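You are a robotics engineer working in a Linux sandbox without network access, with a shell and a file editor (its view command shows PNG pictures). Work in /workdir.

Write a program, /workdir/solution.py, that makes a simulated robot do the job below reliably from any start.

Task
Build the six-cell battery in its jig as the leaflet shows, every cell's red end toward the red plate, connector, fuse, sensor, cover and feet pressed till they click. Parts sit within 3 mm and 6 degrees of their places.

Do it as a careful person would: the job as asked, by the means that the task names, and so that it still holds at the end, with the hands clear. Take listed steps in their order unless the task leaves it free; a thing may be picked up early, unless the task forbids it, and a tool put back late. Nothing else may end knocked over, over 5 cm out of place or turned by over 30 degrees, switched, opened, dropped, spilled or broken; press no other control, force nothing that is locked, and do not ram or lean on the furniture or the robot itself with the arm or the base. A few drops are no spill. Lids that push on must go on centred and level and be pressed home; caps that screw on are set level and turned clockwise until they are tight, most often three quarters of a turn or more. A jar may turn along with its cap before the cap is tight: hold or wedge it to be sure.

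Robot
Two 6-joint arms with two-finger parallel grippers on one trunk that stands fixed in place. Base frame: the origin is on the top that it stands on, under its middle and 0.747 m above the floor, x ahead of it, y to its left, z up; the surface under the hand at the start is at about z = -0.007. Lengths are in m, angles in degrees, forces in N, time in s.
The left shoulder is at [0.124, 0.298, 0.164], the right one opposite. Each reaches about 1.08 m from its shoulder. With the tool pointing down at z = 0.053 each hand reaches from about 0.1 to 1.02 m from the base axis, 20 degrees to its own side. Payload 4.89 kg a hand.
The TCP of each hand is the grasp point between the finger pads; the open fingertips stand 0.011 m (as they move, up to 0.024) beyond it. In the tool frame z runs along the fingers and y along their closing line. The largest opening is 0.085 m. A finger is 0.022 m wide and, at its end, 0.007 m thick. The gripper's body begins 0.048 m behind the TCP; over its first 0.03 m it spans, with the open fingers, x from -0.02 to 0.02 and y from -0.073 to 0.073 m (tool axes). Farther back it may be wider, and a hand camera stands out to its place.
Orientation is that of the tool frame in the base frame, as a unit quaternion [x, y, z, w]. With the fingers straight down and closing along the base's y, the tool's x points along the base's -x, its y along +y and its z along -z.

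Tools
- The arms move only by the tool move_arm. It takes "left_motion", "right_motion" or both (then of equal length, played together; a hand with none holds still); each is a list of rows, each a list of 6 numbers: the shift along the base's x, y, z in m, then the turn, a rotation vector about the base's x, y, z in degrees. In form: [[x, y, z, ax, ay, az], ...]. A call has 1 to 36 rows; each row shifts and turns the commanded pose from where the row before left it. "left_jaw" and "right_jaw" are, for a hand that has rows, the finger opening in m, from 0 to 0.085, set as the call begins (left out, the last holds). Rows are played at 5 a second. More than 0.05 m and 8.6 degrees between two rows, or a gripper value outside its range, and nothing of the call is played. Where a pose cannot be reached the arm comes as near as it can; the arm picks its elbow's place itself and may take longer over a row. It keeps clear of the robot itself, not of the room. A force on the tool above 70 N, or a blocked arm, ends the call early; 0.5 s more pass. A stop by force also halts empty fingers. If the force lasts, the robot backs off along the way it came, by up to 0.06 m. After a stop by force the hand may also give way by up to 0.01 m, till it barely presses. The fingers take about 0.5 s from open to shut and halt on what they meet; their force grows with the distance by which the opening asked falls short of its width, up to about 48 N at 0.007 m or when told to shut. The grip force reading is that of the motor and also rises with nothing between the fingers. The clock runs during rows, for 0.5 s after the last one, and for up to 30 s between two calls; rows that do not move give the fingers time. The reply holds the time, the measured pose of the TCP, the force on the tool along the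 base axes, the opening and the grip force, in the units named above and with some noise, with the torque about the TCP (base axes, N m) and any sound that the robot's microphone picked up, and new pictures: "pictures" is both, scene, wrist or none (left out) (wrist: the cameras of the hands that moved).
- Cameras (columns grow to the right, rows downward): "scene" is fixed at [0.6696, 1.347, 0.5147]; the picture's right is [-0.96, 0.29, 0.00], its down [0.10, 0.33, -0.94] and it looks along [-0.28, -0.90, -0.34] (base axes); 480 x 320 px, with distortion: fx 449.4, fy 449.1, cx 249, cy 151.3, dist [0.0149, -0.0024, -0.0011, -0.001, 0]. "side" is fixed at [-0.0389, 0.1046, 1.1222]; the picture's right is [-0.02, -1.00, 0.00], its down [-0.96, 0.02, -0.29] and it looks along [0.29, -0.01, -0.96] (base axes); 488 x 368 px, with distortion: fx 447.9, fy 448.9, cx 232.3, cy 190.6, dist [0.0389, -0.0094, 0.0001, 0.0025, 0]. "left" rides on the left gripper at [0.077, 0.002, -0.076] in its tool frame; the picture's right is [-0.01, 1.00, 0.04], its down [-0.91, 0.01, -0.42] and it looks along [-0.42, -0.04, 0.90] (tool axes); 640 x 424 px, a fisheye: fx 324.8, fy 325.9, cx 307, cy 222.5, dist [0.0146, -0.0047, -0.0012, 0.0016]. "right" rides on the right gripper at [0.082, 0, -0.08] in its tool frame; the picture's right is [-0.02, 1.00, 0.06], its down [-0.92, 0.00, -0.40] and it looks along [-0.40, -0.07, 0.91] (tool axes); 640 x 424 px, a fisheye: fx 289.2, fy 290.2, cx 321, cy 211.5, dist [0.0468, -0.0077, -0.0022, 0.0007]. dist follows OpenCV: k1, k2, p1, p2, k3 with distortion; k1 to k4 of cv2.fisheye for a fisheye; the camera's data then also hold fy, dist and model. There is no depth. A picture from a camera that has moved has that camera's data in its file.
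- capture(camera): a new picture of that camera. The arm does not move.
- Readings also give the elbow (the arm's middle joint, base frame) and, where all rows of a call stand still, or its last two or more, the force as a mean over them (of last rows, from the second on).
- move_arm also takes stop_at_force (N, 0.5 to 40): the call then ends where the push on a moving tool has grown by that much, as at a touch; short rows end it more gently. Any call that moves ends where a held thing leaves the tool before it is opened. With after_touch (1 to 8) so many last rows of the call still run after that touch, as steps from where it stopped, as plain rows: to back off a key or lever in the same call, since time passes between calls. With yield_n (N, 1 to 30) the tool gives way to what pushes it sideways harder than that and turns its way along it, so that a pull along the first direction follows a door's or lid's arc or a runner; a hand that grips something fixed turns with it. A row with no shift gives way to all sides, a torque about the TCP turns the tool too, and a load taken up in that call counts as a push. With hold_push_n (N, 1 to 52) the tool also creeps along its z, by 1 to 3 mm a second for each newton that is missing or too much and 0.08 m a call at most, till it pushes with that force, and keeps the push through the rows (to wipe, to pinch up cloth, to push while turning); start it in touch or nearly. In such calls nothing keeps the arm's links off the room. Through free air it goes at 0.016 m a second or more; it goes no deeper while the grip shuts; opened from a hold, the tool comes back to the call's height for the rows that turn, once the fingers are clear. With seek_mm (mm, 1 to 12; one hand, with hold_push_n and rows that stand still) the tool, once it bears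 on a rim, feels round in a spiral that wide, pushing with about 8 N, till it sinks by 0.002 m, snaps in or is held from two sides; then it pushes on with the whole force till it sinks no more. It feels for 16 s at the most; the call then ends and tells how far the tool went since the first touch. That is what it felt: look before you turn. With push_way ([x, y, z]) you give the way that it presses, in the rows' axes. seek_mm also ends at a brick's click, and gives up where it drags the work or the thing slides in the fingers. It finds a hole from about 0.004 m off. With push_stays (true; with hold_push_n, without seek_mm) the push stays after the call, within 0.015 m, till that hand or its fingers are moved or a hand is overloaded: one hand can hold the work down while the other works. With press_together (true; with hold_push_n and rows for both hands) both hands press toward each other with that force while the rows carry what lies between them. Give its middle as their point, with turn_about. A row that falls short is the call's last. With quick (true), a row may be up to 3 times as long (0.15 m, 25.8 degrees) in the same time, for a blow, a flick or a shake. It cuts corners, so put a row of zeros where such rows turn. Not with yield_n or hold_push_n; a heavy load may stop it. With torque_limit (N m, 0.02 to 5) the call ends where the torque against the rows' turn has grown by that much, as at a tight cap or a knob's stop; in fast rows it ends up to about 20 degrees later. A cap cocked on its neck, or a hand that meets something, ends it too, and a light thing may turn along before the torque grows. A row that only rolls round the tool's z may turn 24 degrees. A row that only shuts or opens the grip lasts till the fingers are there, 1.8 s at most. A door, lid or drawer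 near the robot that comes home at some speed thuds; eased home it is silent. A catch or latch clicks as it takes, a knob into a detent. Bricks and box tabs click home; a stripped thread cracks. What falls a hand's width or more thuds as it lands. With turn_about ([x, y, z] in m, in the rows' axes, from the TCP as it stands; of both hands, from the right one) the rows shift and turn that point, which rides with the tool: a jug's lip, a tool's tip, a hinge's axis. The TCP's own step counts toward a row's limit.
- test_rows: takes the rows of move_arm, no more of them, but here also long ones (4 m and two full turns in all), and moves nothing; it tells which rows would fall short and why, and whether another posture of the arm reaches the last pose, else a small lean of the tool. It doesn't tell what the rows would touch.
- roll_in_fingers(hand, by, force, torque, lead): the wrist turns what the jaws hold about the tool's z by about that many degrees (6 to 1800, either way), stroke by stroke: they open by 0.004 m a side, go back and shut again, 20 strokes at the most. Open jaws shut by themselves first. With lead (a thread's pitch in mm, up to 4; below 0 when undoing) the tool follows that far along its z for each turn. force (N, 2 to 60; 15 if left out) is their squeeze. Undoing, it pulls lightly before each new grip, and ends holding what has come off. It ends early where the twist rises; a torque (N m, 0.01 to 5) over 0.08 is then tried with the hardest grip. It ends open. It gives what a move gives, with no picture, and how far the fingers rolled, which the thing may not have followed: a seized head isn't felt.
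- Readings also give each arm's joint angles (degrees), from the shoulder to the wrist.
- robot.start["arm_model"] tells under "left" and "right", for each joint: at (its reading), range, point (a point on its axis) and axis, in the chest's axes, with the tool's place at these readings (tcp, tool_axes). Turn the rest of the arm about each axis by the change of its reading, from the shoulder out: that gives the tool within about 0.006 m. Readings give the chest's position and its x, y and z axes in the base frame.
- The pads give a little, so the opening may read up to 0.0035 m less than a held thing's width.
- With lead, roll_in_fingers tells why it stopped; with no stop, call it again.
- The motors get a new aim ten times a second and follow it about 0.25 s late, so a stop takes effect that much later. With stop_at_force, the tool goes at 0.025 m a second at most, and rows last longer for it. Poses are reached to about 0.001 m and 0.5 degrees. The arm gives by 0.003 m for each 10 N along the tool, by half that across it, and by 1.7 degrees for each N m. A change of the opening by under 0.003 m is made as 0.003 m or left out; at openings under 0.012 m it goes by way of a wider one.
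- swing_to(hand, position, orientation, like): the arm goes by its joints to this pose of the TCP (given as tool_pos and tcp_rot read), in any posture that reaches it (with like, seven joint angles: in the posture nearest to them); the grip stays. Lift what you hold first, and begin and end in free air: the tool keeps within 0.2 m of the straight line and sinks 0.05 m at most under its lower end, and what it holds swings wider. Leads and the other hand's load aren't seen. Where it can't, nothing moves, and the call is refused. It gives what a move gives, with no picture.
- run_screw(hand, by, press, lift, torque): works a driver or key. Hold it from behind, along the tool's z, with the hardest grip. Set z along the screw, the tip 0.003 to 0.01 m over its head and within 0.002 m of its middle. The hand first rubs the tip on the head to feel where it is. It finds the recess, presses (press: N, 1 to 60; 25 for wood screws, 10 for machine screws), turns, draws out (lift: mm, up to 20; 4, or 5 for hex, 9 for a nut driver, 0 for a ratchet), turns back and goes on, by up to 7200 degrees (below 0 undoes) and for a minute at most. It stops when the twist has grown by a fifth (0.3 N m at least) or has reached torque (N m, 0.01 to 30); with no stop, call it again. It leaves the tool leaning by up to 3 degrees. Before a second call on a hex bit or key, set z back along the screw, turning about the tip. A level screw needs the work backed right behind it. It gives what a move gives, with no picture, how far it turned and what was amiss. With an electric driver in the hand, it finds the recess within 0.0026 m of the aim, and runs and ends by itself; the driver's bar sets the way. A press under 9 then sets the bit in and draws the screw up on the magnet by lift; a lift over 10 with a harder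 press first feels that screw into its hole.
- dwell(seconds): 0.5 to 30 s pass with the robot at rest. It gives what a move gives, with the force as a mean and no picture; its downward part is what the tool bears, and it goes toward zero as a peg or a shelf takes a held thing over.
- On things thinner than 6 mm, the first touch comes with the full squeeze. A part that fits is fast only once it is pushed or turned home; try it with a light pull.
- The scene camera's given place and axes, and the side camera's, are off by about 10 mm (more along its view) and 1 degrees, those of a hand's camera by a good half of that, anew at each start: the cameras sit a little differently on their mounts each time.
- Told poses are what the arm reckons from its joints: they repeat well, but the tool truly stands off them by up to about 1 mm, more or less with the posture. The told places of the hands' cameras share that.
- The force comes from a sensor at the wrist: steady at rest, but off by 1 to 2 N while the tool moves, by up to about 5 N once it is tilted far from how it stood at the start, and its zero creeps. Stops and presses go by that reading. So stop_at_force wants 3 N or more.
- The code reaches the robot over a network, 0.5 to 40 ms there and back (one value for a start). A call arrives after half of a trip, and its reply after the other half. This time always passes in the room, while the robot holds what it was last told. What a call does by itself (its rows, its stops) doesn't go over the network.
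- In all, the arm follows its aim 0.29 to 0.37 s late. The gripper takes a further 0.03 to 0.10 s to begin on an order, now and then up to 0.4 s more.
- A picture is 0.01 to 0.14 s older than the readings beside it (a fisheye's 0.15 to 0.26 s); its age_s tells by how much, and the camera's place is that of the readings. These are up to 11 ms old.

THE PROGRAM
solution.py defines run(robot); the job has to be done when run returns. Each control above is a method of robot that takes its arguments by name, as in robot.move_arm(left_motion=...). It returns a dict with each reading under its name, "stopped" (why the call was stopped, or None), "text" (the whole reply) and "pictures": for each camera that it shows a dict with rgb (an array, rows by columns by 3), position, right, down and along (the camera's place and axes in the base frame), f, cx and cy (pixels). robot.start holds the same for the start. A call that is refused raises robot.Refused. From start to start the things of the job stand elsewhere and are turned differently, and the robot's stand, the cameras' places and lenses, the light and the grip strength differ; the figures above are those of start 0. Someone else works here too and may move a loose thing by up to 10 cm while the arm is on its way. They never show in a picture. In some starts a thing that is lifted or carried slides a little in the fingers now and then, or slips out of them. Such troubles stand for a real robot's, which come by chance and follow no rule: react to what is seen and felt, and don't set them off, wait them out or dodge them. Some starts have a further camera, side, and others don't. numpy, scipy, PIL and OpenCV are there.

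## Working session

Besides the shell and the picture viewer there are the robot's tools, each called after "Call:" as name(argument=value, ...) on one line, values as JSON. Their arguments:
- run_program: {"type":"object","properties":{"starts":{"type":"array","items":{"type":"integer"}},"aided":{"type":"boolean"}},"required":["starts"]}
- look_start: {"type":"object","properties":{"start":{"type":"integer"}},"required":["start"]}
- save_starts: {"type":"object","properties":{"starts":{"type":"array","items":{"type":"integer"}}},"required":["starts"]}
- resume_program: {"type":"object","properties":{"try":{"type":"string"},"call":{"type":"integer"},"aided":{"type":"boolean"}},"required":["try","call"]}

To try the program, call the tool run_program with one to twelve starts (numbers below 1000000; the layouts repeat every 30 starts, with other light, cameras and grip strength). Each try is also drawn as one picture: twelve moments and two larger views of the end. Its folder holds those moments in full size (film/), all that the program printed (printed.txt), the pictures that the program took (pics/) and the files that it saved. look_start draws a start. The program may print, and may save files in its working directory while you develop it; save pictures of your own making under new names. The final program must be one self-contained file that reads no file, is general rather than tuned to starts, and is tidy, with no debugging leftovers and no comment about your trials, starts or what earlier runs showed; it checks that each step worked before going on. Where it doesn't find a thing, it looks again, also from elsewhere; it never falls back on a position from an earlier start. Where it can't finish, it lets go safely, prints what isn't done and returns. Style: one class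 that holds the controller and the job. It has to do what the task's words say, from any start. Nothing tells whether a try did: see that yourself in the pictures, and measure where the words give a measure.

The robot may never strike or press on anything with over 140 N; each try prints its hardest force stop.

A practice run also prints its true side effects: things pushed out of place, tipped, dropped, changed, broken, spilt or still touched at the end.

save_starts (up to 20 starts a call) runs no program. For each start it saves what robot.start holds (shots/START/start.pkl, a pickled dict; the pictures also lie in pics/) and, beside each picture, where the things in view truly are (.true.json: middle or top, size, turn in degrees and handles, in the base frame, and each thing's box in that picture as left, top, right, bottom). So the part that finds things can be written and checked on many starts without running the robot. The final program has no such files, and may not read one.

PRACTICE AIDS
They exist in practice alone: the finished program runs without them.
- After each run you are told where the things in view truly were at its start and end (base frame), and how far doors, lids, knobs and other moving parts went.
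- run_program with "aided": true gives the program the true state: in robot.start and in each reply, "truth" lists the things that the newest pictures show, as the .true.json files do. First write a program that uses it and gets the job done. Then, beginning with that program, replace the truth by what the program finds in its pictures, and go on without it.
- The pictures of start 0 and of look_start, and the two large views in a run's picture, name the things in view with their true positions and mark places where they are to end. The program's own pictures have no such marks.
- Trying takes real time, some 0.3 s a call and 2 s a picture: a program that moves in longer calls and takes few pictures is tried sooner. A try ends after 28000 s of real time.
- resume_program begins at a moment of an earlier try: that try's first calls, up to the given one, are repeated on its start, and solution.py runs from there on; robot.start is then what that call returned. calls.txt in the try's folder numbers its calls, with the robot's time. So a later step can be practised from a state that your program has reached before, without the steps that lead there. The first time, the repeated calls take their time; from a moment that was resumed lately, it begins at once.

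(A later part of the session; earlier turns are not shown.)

```bash
cd /workdir && cat tail.py mk.sh dev.py par.sh t_plan.py && ls runs runs/011_start35
```

```text
# ---- development tail
import pickle, time, traceback, sys, glob
np.set_printoptions(precision=1, suppress=True, linewidth=200)
_LOG = open('log.txt', 'w'); _T0 = time.time(); _S = Record(n=0, t=0.0, views=0, truth={}, B=None)
def L(*a): print('%d %.0fs' % (_S.n, _S.t), *a, file=_LOG, flush=True)
_print = print
def print(*a, **k):
    if 'file' in k: return _print(*a, **k)
    L('!!', *a); _print(*a)
class Spy:
    def __init__(s, r): s.r = r; s.start = r.start; s.Refused = r.Refused
    def __getattr__(s, name):
        def call(*a, **k):
            r = getattr(s.r, name)(*a, **k); _S.n += 1; _S.t = r.get('time', _S.t)
            if r.get('truth') and r.get('pictures'): _S.truth = r['truth']
            if name == 'test_rows':
                if 'fall short' in r['text']: L('  test', r['text'][:260])
            else:
                h = 'left' if 'left_motion' in k else 'right'
                extra = {x: r[x] for x in r if not x.startswith(('left', 'right', 'chest')) and x not in ('text', 'time', 'pictures', 'truth') and r[x]}
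                if extra or 'hold_push_n' in k or (h + '_jaw' in k and not np.any(k[h + '_motion'])) or np.linalg.norm(r[h + '_contact_force']) > 8:
                    L('    ', h[0], {x: round(v, 4) for x, v in k.items() if isinstance(v, (int, float))}, np.array(r[h + '_tool_pos']) * 1000, 'F', np.array(r[h + '_contact_force']), 'open %.1f/%.0f' % (r[h + '_opening'] * 1000, r[h + '_grasp_force']), str(extra)[:300] if extra else '')
            return r
        return call
def _true(name, frame):
    c = [t for t in _S.truth if name in t['name']]
    if not c: return ''
    t = min(c, key=lambda t: np.linalg.norm(frame[:3, 3] - t['centre']))
    return 'est-true %s yaw %.0f tilt %s' % ((frame[:3, 3] - t['centre']) * 1000, wrapped(heading(frame[:3, 0]) - t['yaw']), t['tilt'])
def _d(a, b): return np.r_[(b - a)[:3, 3] * 1000, turn_between(a, b)]
def _wrap(name):
    def deco(f):
        old = getattr(BatteryBuilder, name); setattr(BatteryBuilder, name, lambda B, *a, **k: f(B, lambda: old(B, *a, **k), *a)); return f
    return deco
def _state(B):
    d = {k: v for k, v in vars(B).items() if k not in ('robot', 'reply') + _BIG}
    d['parts'] = [altered(p, kind=p.kind.name, views=[]) for p in B.parts]
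    if B.load: d['load'] = altered(B.load, part=[p is B.load.part for p in B.parts].index(True))
    return d
_BIG = ('ground', 'paint', 'fussy', 'surface', 'rays', 'kinds', 'jig_shape')
@_wrap('picture')
def _(B, f, *a):
    v = f(); _S.views += 1; fr = sys._getframe(); names = []
    while fr: names.append(fr.f_code.co_name); fr = fr.f_back
    tag = [n for n in names if hasattr(BatteryBuilder, n) and n not in ('picture', 'look')][0]
    w = altered(v, png=cv2.imencode('.png', v.image.astype(np.uint8))[1], tag=tag, n=_S.n, truth=_S.truth, state=_state(B)); del w.image, w.lit, w.clear
    with open('views.bin', 'ab') as o: pickle.dump(w, o)
    return v
@_wrap('get_bearings')
def _(B, f):
    f(); import zlib; open('big.bin', 'wb').write(zlib.compress(pickle.dumps({k: getattr(B, k) for k in _BIG[:5]}), 1))
    L('scale %.4f level %.1f' % (B.scale, B.level * 1000), 'jig', B.jig[:3, 3] * 1000, '%.1f' % heading(B.jig[:3, 0]), 'offset', B.offset['left'] * 1000)
@_wrap('take_stock')
def _(B, f, *a):
    n = len(B.parts); f(); L('stock', '; '.join('%s %s %.2f' % (p.kind.name[:5], (p.frame[:2, 3] * 1000).astype(int), p.share) for p in B.parts[n:]), 'MISSING', [k for k in B.kinds if B.missing(k)])
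@_wrap('advance')
def _(B, f, part, *a):
    pickle.dump(_state(B), open('state_%d.pkl' % _S.n, 'wb')); L('==', part.kind.name, part.frame[:3, 3] * 1000, 'wall %.0f' % (time.time() - _T0)); return f()
@_wrap('examine')
def _(B, f, part, *a):
    f(); L('  examined up', part.frame[2, :3], _true(part.kind.name, part.frame))
@_wrap('confirm')
def _(B, f, part, *a):
    o = part.frame; f(); L('  confirmed', _d(o, part.frame), _true(part.kind.name, part.frame))
@_wrap('pick')
def _(B, f, p):
    L('  plan', p.hand, 'seat', p.seat, 'w %.0f/%.0f' % (p.width * 1000, p.opening * 1000), 'tilt %.0f>%.0f' % tuple(np.degrees(np.arccos(-min(1, max(-1, (x @ p.grasp)[2, 2])))) for x in (p.part.frame, p.goal)), 'tip', placed(p.grasp, tip_reach(p.width) * EZ) * 1000, 'merit %.2f' % p.merit, p.goal[:3, 3] * 1000); return f()
@_wrap('sight_load')
def _(B, f, v, *a):
    o = B.load.held; r = f(); L('  load', _d(o, B.load.held), 'sup', r and round(r, 2), _true(B.load.part.kind.name, v.tool @ B.load.held)); return r
@_wrap('sight_jig')
def _(B, f, *a):
    r = f(); s = B.fitted('shell'); L('  jig', _d(B.jig, r @ B.jig), 'shell', _d(B.jig, s[0].frame)[[0, 1, 5]] if s else ''); return r
@_wrap('lower')
def _(B, f, goal, *a):
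    r = f(); L('  lower', r if r is None else '%.1f' % (r * 1000), 'err', _d(goal, B.tool(B.hand))[:3]); return r
def run(robot):
    B = _S.B = BatteryBuilder(Spy(robot))
    if RESUME:
        import zlib, shutil
        d = glob.glob('/workdir/runs/%s*' % RESUME[0])[0]; _S.n = RESUME[1]; shutil.copy(d + '/big.bin', '.')
        vars(B).update(pickle.load(open(d + '/state_%d.pkl' % RESUME[1], 'rb'))); vars(B).update(pickle.loads(zlib.decompress(open(d + '/big.bin', 'rb').read())))
        B.kinds, B.jig_shape = part_kinds(B.scale), jig_model(B.scale)
        for p in B.parts: p.kind = B.kinds[p.kind]
        B.get_bearings = lambda: None
    try: (globals().get('probe') or BatteryBuilder.build)(B)
    except Exception: L(traceback.format_exc()[-1500:]); _print('EXC', traceback.format_exc()[-200:])
    L('done wall %.0f cpu %.0f' % (time.time() - _T0, time.process_time()))
#!/bin/bash
# mk.sh [try call [probe.py]] : dev solution (src + tail); mk.sh final : plain
cd /workdir
if [ "$1" = final ]; then cat src/*.py > solution.py; else
R=None; [ -n "$1" ] && [ "$1" != - ] && R="('$1', $2)"
(cat src/*.py; echo "RESUME = $R"; cat tail.py $3) > solution.py; fi
python -m py_compile solution.py && wc -l solution.py
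import glob,pickle,sys,time,os
open('/workdir/all_src.py','w').write(''.join(open(f).read() for f in sorted(glob.glob('/workdir/src/*.py'))))
from all_src import *
from mont import mont
from truth import truth
np.set_printoptions(precision=2,suppress=True,linewidth=170)
def gam(a,g=0.6): return (255*(np.clip(a,0,255)/255.)**g).astype(np.uint8)
def oldviews(run):
    CAL=np.load('cal0.npy'); out=[]
    for tag,h,r in pickle.load(open(f'runs/{run}/log.pkl','rb')):
        p=r['pictures'][h]; told=pose(p['position'],Rotation.from_matrix(np.stack([p['right'],p['down'],p['along']],1)).as_matrix())
        v=Record(hand=h,tag=tag,told=told,camera=told@nudged(pose(),CAL[0 if h=='right' else 1][11:]),image=p['rgb'].astype(np.float32),focal=np.array([p['f'],p['fy']]),centre=np.array([p['cx'],p['cy']]),distortion=p['dist'])
        v.lit=np.ones((424,640),np.float32); v.clear=v.lit.copy()
        if h+'_tool_pos' in r:
            v.tool=pose(r[h+'_tool_pos'],Rotation.from_quat(r[h+'_tcp_rot']).as_matrix()); v.opening=r[h+'_opening']
            for _,c in gripper_solids(v.opening): blank_out(v,placed(v.tool,c*MM))
        out.append(v)
    return out
def draw(v,items,size=400,g=.7,pad=12,masked=True,centre=None):
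    P=np.vstack([project(v,placed(f,m.corners)) for m,f in (items if centre is None else [centre])]); lo,hi=P.min(0)-pad,P.max(0)+pad
    k=size/(hi-lo).max(); wh=np.maximum(((hi-lo)*k).astype(int),8)
    a=cv2.warpAffine(gam(v.image[:,:,::-1],g),np.array([[k,0,-lo[0]*k],[0,k,-lo[1]*k]]),(int(wh[0]),int(wh[1])),flags=cv2.INTER_CUBIC)
    for m,f in items:
        mid,sp=edges_in_sight(v,v.camera,m,f)
        for p,q in zip((project(v,placed(f,mid-sp*.22))-lo)*k*16,(project(v,placed(f,mid+sp*.22))-lo)*k*16):
            cv2.line(a,tuple(map(int,p)),tuple(map(int,q)),(255,0,255),1,cv2.LINE_AA,4)
    return a
def grid(v,F,z,cx,cy,w,h,res,S=.9411,g=.6,plane='xy'):
    ax,ay={'xy':(0,1),'xz':(0,2),'yz':(1,2)}[plane]; az=3-ax-ay
    X,Y=np.meshgrid(cx+(np.arange(int(w/res))-(int(w/res)-1)/2)*res,cy-(np.arange(int(h/res))-(int(h/res)-1)/2)*res)
    P=np.zeros(X.shape+(3,)); P[...,ax]=X; P[...,ay]=Y; P[...,az]=z
    a=gam(sample(v.image,project(v,placed(F,P*S*MM)),cv2.INTER_CUBIC)[:,:,::-1],g).copy(); st=5 if res<.2 else 10
    for t in range(int(np.ceil((cx-w/2)/st))*st,int(cx+w/2),st):
        u=int(round((t-cx)/res+(a.shape[1]-1)/2)); cv2.line(a,(u,0),(u,8),(0,255,255))
        if t%(2*st)==0: cv2.putText(a,str(t),(u-10,20),0,.35,(0,255,255))
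    for t in range(int(np.ceil((cy-h/2)/st))*st,int(cy+h/2),st):
        u=int(round(-(t-cy)/res+(a.shape[0]-1)/2)); cv2.line(a,(0,u),(8,u),(0,255,255)); cv2.putText(a,str(t),(10,u+4),0,.35,(0,255,255))
    return a
def fitdims(groups,make,d0,frames,wins=(4,3,2,2),sp=1.0,pspread=(5,5,5,5,5,5)):
    """groups: list of view lists, each with its own pose; make(dims)->model. Dim slopes from rebuilt models."""
    d=np.array(d0,float); frames=list(frames)
    for w in wins:
        m=make(d); ms=[make(d+e*1e-4) for e in np.eye(len(d))]; A=[];R=[];W=[]
        for gi,(vs,F) in enumerate(zip(groups,frames)):
            for v in vs:
                mid,spn=edges_in_sight(v,v.camera,m,F); pl,st,off=measure_edges(v,v.camera,placed(F,mid),spn@F[:3,:3].T,w)
                f=lambda F,mid: dot(unit(placed(inverse(v.camera)@F,mid)),pl)*v.focal[0]
                r=f(F,mid); J=np.zeros((len(r),len(d)+6*len(frames)))
                for k,m2 in enumerate(ms):
                    D=np.linalg.norm(mid[:,None]-m2.middles,axis=2); J[:,k]=np.where(D.min(1)<1e-6,(f(F,m2.middles[D.argmin(1)])-r)/1e-4,0)
                for k in range(6): J[:,len(d)+6*gi+k]=(f(nudged(F,np.eye(6)[k]*.01),mid)-r)/.01
                A.append(J);R.append(r);W.append(st)
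        A=np.vstack(A);R=np.concatenate(R);W=np.concatenate(W); x=np.zeros(A.shape[1]); pr=np.r_[np.ones(len(d))/np.array(sp)**2,np.tile(1/np.array(pspread,float)**2,len(frames))]
        for s in (1,.5,.25,.2):
            ww=W/(1+((R+A@x)/(s*w))**2); x=-np.linalg.solve(A.T@(A*ww[:,None])+np.diag(pr),A.T@(ww*R))
        d+=x[:len(d)]; frames=[nudged(F,x[len(d)+6*i:][:6]) for i,F in enumerate(frames)]
    print('mad',1.48*np.median(np.abs((R+A@x)[W>.5])),'dims',d)
    return d,frames
SCALES=[.9411,1.0353,.964,.9341,1.0653,.9982,.9893,1.0653,1.046,1.0224,.9982,.9862,.9995,.924,1.0782,1.003,1.0617,1.0653,.9706,.9862,.9862,.9507,1.0782,.9965,.9965,1.0484,.9341,1.0417,.9965,1.0288]
def wake(v):
    if not hasattr(v,'image'):
        v.image=cv2.imdecode(v.png,1).astype(np.float32); frame_view(v,inverse(v.told)@v.camera)
    return v
def data(s):
    return pickle.load(open(sorted(glob.glob(f'/workdir/runs/*_start{s}/views.pkl'))[0],'rb'))
DS=(30,31,32,33,34,35,36,37,38,40,41)
def cdata(s):
    """calibrated views; returns jigs per hand, scale, views"""
    m,j,k=pickle.load(open('/workdir/cal3.pkl','rb'))[s]; vs=data(s)[1]
    for v in vs: v.camera=v.told@m[v.hand]
    return j,k,vs
def crop(v,p,r,size=200,g=.8):
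    """pinhole view of a ball of radius r round p, upright"""
    z=unit(p-v.camera[:3,3]); x=unit(np.cross(z,EZ)); y=np.cross(z,x); a=np.linspace(-r,r,size)
    return gam(sample(wake(v).image,project(v,p+a[None,:,None]*x+a[:,None,None]*y),cv2.INTER_CUBIC)[:,:,::-1],g).copy()
def closeups(s,name):
    j,k,vs=cdata(s); G={}
    for v in vs:
        if v.tag[0]==name or (len(v.tag)==2 and name in v.tag[0]): G.setdefault(v.tag,[]).append(v)
    return [(min([t for t in w[0].truth if t['name']==tag[0]] or [dict(centre=tag[1],tilt=-1,yaw=0,name=tag[0])],key=lambda t:np.linalg.norm(np.subtract(t['centre'],tag[1]))),w) for tag,w in G.items()]
def groups(name,axes,ok=lambda t:True,starts=DS):
    G=[];F=[]
    for s in starts:
        for t,w in closeups(s,name):
            if len(w)==2 and ok(t): G.append([wake(v) for v in w]); F.append(scaled(pose(t['centre'],turn(EZ,t['yaw'])@axes),SCALES[s%30]))
    return G,F
def prefit(G,F,m,wins=(6,4,3,2),rot=1.,alts=(np.eye(3),)):
    out=[];S=[]
    for w,f in zip(G,F):
        r=[(fit_edges(lambda p:[(v,v.camera,m,nudged(f@pose(axes=a),p),()) for v in w],[2,2,2,rot,rot,2],wins),a) for a in alts]
        (p,s),a=max(r,key=lambda x:x[0][1].mean()); out.append(nudged(f@pose(axes=a),p)); S.append(s.mean())
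    return out,np.array(S)
def mosaic(vs,J,xs,ys,z,power=30):
    X,Y=np.meshgrid(xs,ys); acc=0;W=1e-30
    for v in vs:
        P=placed(J[v.hand],np.stack([X,Y,0*X+z],-1)); uv=project(wake(v),P); d=P-v.camera[:3,3]
        w=np.abs(unit(d)[...,2])**power*sample(v.clear,uv)/dot(d,d)**2; acc=acc+w[...,None]*sample(v.image,uv); W=W+w
    return acc/W[...,None]
#!/bin/bash
# usage: par.sh script.py args...  (splits args over 2 procs)
export OMP_NUM_THREADS=1 OPENBLAS_NUM_THREADS=1 OPENCV_FOR_THREADS_NUM=1
f=$1; shift; a=(); b=(); i=0
for x in "$@"; do if ((i++%2)); then b+=($x); else a+=($x); fi; done
(python $f "${a[@]}" 2>&1 & python $f "${b[@]}" 2>&1; wait) | sort -s -n -k1,1
from t_find import *
def show(p): return 'NONE' if not p else '%s seat %s w %.0f/%.0f tilt %.0f>%.0f tip %s m %.2f'%((p.hand[0],p.seat,p.width*1000,p.opening*1000)+tuple(np.degrees(np.arccos(-np.clip((x@p.grasp)[2,2],-1,1))) for x in (p.part.frame,p.goal))+((placed(p.grasp,tip_reach(p.width)*EZ)*1000).round(),p.merit))
if __name__=='__main__':
  for s in map(int,sys.argv[1:]):
    B,w,vs,T=setup(s); B.take_stock(w)
    for p in B.in_the_way():
        t0=time.time(); m=B.plan(p,p.frame,(1,2)); print(s,'clear',p.kind.name,show(m),'%.1fs'%(time.time()-t0)); p.frame=m.goal
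    for n in sum(STEPS,()):
        for p in [p for p in B.parts if p.kind.name==n]:
            out=[]; t0=time.time()
            for k in range(4):
                m=B.plan(p,p.frame); out.append(show(m))
                if not m or m.seat is not None: break
                p.frame=m.goal
            p.seat,p.frame=B.seat_pose(p.kind); (len(out)>1 or 'tilt 0>0' not in out[0] and ' w 6' not in out[0] or 'NONE' in out) and print(s,n,' -> '.join(out),'%.1fs'%(time.time()-t0))
runs:
003_start0
004_start0
005_start0
006_start0
007_start1
007_start14
007_start7
008_start2
008_start3
008_start4
009_start30
009_start31
010_start32
010_start33
010_start34
010_start35
010_start36
010_start37
010_start38
010_start40
010_start41
011_start30
011_start32
011_start35

runs/011_start35:
big.bin
calls.txt
film
film.png
log.txt
pics
printed.txt
solution.py
state_146.pkl
state_192.pkl
state_242.pkl
state_296.pkl
state_314.pkl
state_330.pkl
state_346.pkl
state_54.pkl
state_96.pkl
views.bin
```

```bash
cd /workdir && cut -c1-210 runs/011_start35/log.txt | sed -n '1,200p' | grep -v "^[0-9]* [0-9]*s      [lr] {'hold" | awk 'NR>60' | head -90
```

```text
224 280s   lower None err [-0.3  1.   0.2]
226 282s      r {'right_jaw': 0.009} [332.8  25.1  42.5] F [-0.7  1.1  3.7] open 9.6/0 
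232 287s      r {'stop_at_force': 4.5} [331.1  24.7  49.9] F [-0.1  0.5  1.2] open 0.0/13 {'stopped': "stopped in row 10 (right hand): the force on the tool changed by as much as was asked; the commanded pose n
232 287s   lower -0.6 err [-0.6  0.4 -0.6]
240 292s      r {'right_jaw': 0.085} [331.7  23.4  78.3] F [-0.1  0.4 -0.1] open 85.2/0 
242 293s == plus plate [349.2 434.3  10.7] wall 283
246 302s   examined up [-0.  0.  1.] est-true [-0.6 -0.3  0.7] yaw 90 tilt 0
246 302s   plan left seat 0 w 5/17 tilt 0>0 tip [0.  0.  1.5] merit 3.07 [321.  -46.7  16.7]
252 316s   confirmed [-0.1 -0.1 -0.  -0.  -0.  -0.4] est-true [-0.7 -0.4  0.7] yaw 89 tilt 0
256 320s   lower None err [-0.8  0.4 -8.4]
258 322s      l {'left_jaw': 0.0} [349.  435.   27.7] F [-0.2  0.3  0.6] open 4.8/21 
266 328s   load [ 0.1  0.1  0.  -0.  -0.9  0.1] sup 0.71 est-true [-1.3 -0.2  0.3] yaw 90 tilt 0
266 328s   jig [-0.2  0.6  0.5 -0.  -0.   0.1] shell [ 1.  -0.4 -0. ]
270 331s      l {'stop_at_force': 4.5} [321.1 -46.3  42. ] F [-0.4  0.3  1.3] open 4.8/21 {'stopped': "stopped in row 5 (left hand): the force on the tool changed by as much as was asked; the commanded pose now
270 331s   lower -0.7 err [-0.7  0.1 -0.7]
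274 333s   load [-0.  0.  0. -0. -0.  0.] sup 0.65 est-true [-1.4 -0.3 -0. ] yaw 90 tilt 1
274 333s   jig [-0.3  0.3  0.7 -0.1 -0.   0.1] shell [ 0.9 -0.4 -0.1]
278 336s   lower None err [ 0.   0.3 -0.3]
280 337s      l {'left_jaw': 0.009} [321.5 -46.4  42.6] F [-0.8  0.6  0.2] open 10.0/0 
286 342s      l {'stop_at_force': 4.5} [321.8 -47.1  49.3] F [-0.2  0.5  0.6] open 0.0/13 {'stopped': "stopped in row 10 (left hand): the force on the tool changed by as much as was asked; the commanded pose no
286 342s   lower -0.3 err [ 0.6 -0.5 -0.3]
294 347s      l {'left_jaw': 0.085} [320.7 -46.4  77.3] F [ 0.   0.5 -0.3] open 85.2/0 
296 348s == board [ 354.7 -352.    11.2] wall 328
300 357s   examined up [ 0. -0.  1.] est-true [-0.7 -0.4  0.2] yaw 0 tilt 0
300 357s   plan right seat 0 w 2/14 tilt 0>0 tip [-8.  0.  2.] merit 2.95 [371.3  97.5  17.2]
304 366s   confirmed [-0.   0.6  0.   0.  -0.  -0.1] est-true [-0.7  0.2  0.2] yaw -0 tilt 0
308 370s   lower None err [-0.9 -0.1 -8.7]
310 376s      r {'right_jaw': 0.0} [ 345.8 -351.    28.9] F [-0.6 -4.1  0.7] open 10.3/22 
310 376s !! board: the fingers didn't close on the board
312 378s      r {'right_jaw': 0.0183} [ 345.7 -351.3   29.2] F [-0.4 -0.9  1.6] open 17.5/0 
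314 379s == board [ 355.3 -351.8   11.2] wall 348
318 389s   examined up [-0.  0.  1.] est-true [-0.3 -0.2  0.2] yaw 0 tilt 0
318 389s   plan right seat 0 w 2/14 tilt 0>0 tip [-8.  0.  2.] merit 3.01 [371.3  97.5  17.2]
320 393s   confirmed [-0.5  0.5  0.   0.  -0.  -0.4] est-true [-0.8  0.3  0.2] yaw -0 tilt 0
324 397s   lower None err [-0.9 -0.3 -8.7]
326 403s      r {'right_jaw': 0.0} [ 345.9 -351.4   29.2] F [-1.3 -4.7  0.7] open 10.0/23 
326 403s !! board: the fingers didn't close on the board
328 405s      r {'right_jaw': 0.018} [ 345.8 -351.7   29.4] F [-0.4 -1.1  1.2] open 17.5/0 
330 406s == board [ 355.2 -351.7   11.2] wall 365
334 415s   examined up [0. 0. 1.] est-true [-0.2  0.1  0.2] yaw 180 tilt 0
334 415s   plan right seat 0 w 2/14 tilt 0>0 tip [-8.  0.  2.] merit 3.01 [371.3  97.5  17.2]
336 420s   confirmed [-0.8  0.3  0.  -0.  -0.   0.1] est-true [-0.9  0.4  0.2] yaw 180 tilt 0
340 424s   lower None err [-0.9 -0.1 -8.7]
342 430s      r {'right_jaw': 0.0} [ 361.4 -354.4   28.9] F [-0.4 -3.2  0.6] open 10.0/23 
342 430s !! board: the fingers didn't close on the board
344 432s      r {'right_jaw': 0.018} [ 361.4 -354.7   29. ] F [ 0.4 -0.5  0.7] open 17.5/0 
346 432s == board [ 355.1 -351.6   11.2] wall 383
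350 442s   examined up [0. 0. 1.] est-true [-0.3 -0.2  0.2] yaw -0 tilt 0
350 442s   plan right seat 0 w 2/14 tilt 0>0 tip [-8.  0.  2.] merit 3.01 [371.3  97.5  17.2]
352 447s   confirmed [-0.5  0.4  0.   0.  -0.   0.3] est-true [-0.9  0.2  0.2] yaw 0 tilt 0
356 451s   lower None err [-1.  -0.8 -8.9]
358 457s      r {'right_jaw': 0.0} [ 345.8 -351.9   28.7] F [-0.8 -3.2  0.6] open 10.0/23 
358 457s !! board: the fingers didn't close on the board
360 458s      r {'right_jaw': 0.018} [ 346.4 -350.8   28.5] F [-0.7 -1.2  0.1] open 17.5/0 
362 459s   self.pick(plan)
    ~~~~~~~~~^^^^^^
  File "solution.py", line 1571, in <lambda>
    old = getattr(BatteryBuilder, name); setattr(BatteryBuilder, name, lambda B, *a, **k: f(B, lambda: old(B, *a, **k), *a)); return f
                                                                                          ~^^^^^^^^^^^^^^^^^^^^^^^^^^^^^^^^
  File "solution.py", line 1605, in _
    L('  plan', p.hand, 'seat', p.seat, 'w %.0f/%.0f' % (p.width * 1000, p.opening * 1000), 'tilt %.0f>%.0f' % tuple(np.degrees(np.arccos(-min(1, max(-1, (x @ p.grasp)[2, 2])))) for x in (p.part.frame, p.goal))
                                                                                                                                                                                                                  
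  File "solution.py", line 1571, in <lambda>
    old = getattr(BatteryBuilder, name); setattr(BatteryBuilder, name, lambda B, *a, **k: f(B, lambda: old(B, *a, **k), *a)); return f
                                                                                                       ~~~^^^^^^^^^^^^
  File "solution.py", line 1391, in pick
    raise RuntimeError(f"the fingers didn't close on the {part.kind.name}")
RuntimeError: the fingers didn't close on the board

362 459s done wall 402 cpu 62
```

View /workdir/runs/011_start35/film.png

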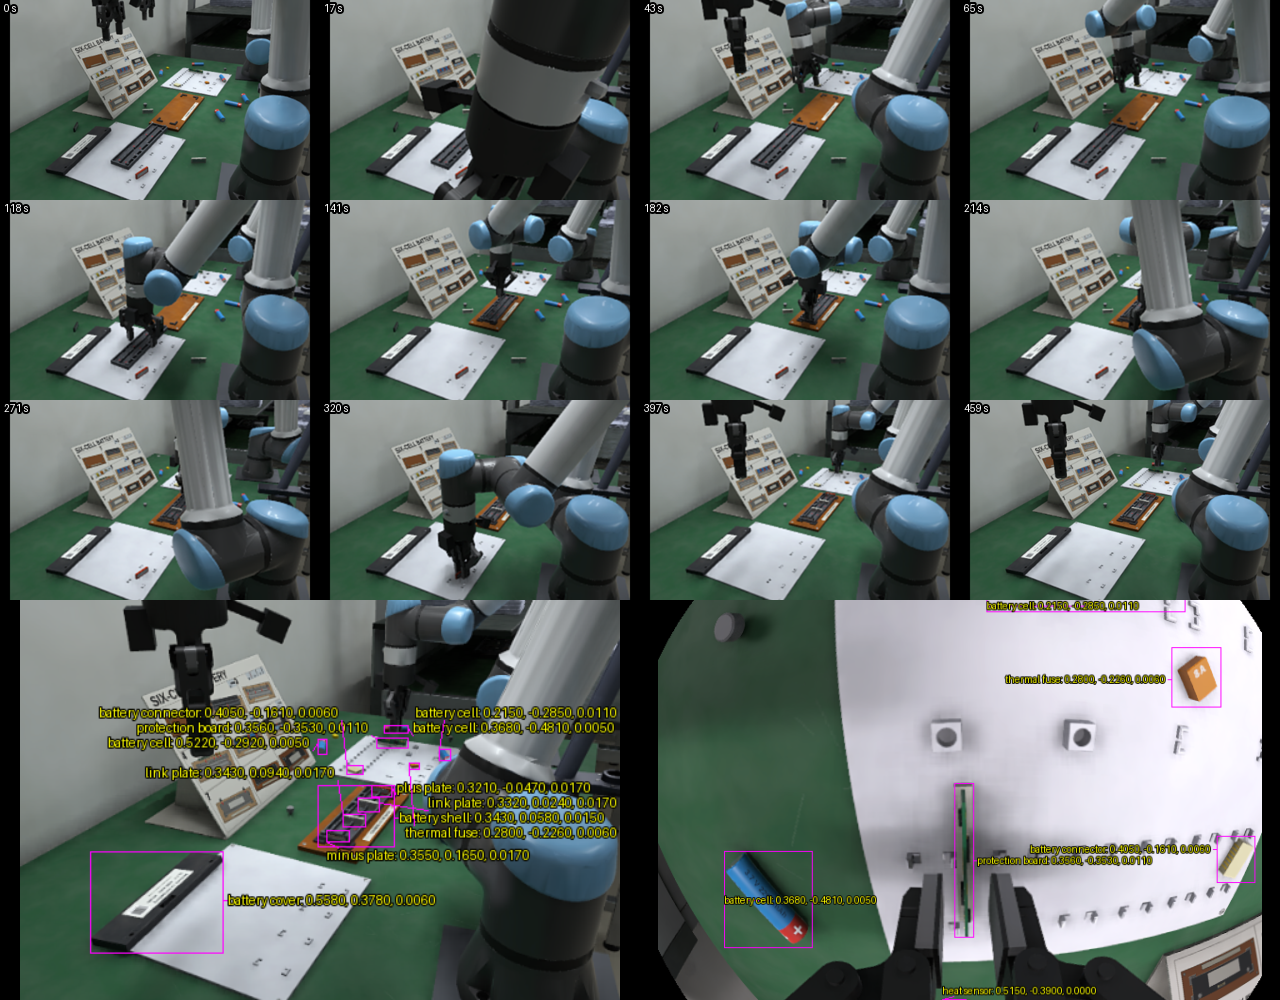

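```bash
cd /workdir && grep -A7 "== board" runs/011_start30/log.txt | cut -c1-200 | head -18; grep -m3 -B1 -A4 "hold_push" runs/011_start35/log.txt | cut -c1-400; sed -n 232,240p runs/011_start35/calls.txt | cut -c1-600
```

```text
350 412s == board [ 121.1 -106.6    0.9] wall 358
354 422s   examined up [ 0. -0.  1.] est-true [ 0.7 -1.   1.2] yaw -180 tilt 0
354 422s   plan left seat 0 w 2/14 tilt 0>0 tip [-8.   0.   1.5] merit 3.01 [352.7 149.   12.8]
356 426s   confirmed [ 0.3 -0.2  0.   0.  -0.   0. ] est-true [ 1.  -1.2  1.2] yaw -180 tilt 0
360 430s   lower None err [-0.8  0.  -9.2]
362 432s      l {'left_jaw': 0.0} [ 113.8 -103.1   19. ] F [-0.6  0.4 -0.9] open 7.2/53 
362 432s !! board: the fingers didn't close on the board
364 433s      l {'left_jaw': 0.0152} [ 113.8 -103.1   18.9] F [-0.7  0.1 -0.8] open 15.2/0 
366 434s == board [ 121.  -107.2    2.2] wall 372
370 444s   examined up [-0.  0.  1.] est-true [ 0.5 -0.7  0.9] yaw 0 tilt 0
370 444s   plan left seat 0 w 2/14 tilt 0>0 tip [-8.   0.   1.5] merit 3.00 [352.7 149.   12.8]
374 454s   confirmed [-0.5  0.4  0.  -0.   0.   0. ] est-true [-0.1 -0.3  0.9] yaw 0 tilt 0
378 458s   lower None err [-0.2  0.3 -8.9]
380 459s      l {'left_jaw': 0.0} [ 127.  -111.2   19. ] F [-0.1  0.  -0.3] open 7.2/53 
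380 459s !! board: the fingers didn't close on the board
382 460s      l {'left_jaw': 0.0152} [ 127.  -111.2   18.9] F [-0.2  0.1 -0.3] open 15.2/0 
384 462s == board [ 119.9 -107.3    1.9] wall 389
390 478s   examined up [ 0. -0.  1.] est-true [ 0.5 -0.5 -0. ] yaw 180 tilt 0
86 137s   lower None err [ 0.1 -0.8 -2.6]
88 139s      l {'hold_push_n': 10} [343.5  57.3  39.3] F [1.  0.1 4. ] open 0.0/18 
90 140s      l {'hold_push_n': 25} [344.3  57.2  35.5] F [-1.3  2.3 20.5] open 0.0/17 
94 142s      l {'left_jaw': 0.085} [341.5  58.3  78.8] F [ 0.   0.  -0.7] open 85.2/0 
96 143s == minus plate [641.9 278.1   4.7] wall 166
100 154s   examined up [ 0. -0.  1.] est-true [-0.6 -0.1  0.7] yaw -89 tilt 0
100 154s   plan left seat 0 w 5/17 tilt 0>0 tip [0.  0.  1.5] merit 3.08 [353.5 164.6  16.7]
--
136 187s   lower -0.5 err [-0.8 -0.5 -0.5]
138 188s      l {'hold_push_n': 10} [353.2 164.1  49.1] F [-1.1  1.8  9.7] open 0.0/13 
140 190s      l {'hold_push_n': 25} [353.6 164.   49. ] F [-3.9  2.9 23.7] open 0.0/13 
144 192s      l {'left_jaw': 0.085} [353.2 165.2  78. ] F [0.3 0.3 0. ] open 85.2/0 
146 193s == link plate [220.1 337.5   4.7] wall 204
154 214s   examined up [ 0. -0.  1.] est-true [-0.3 -0.3  0.7] yaw 90 tilt 0
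232 286.8 s move_arm
233 286.9 s test_rows
234 288.1 s move_arm
235 288.1 s test_rows
236 289.4 s move_arm
237 289.4 s test_rows
238 290.3 s move_arm
239 290.3 s test_rows
240 291.8 s move_arm
```

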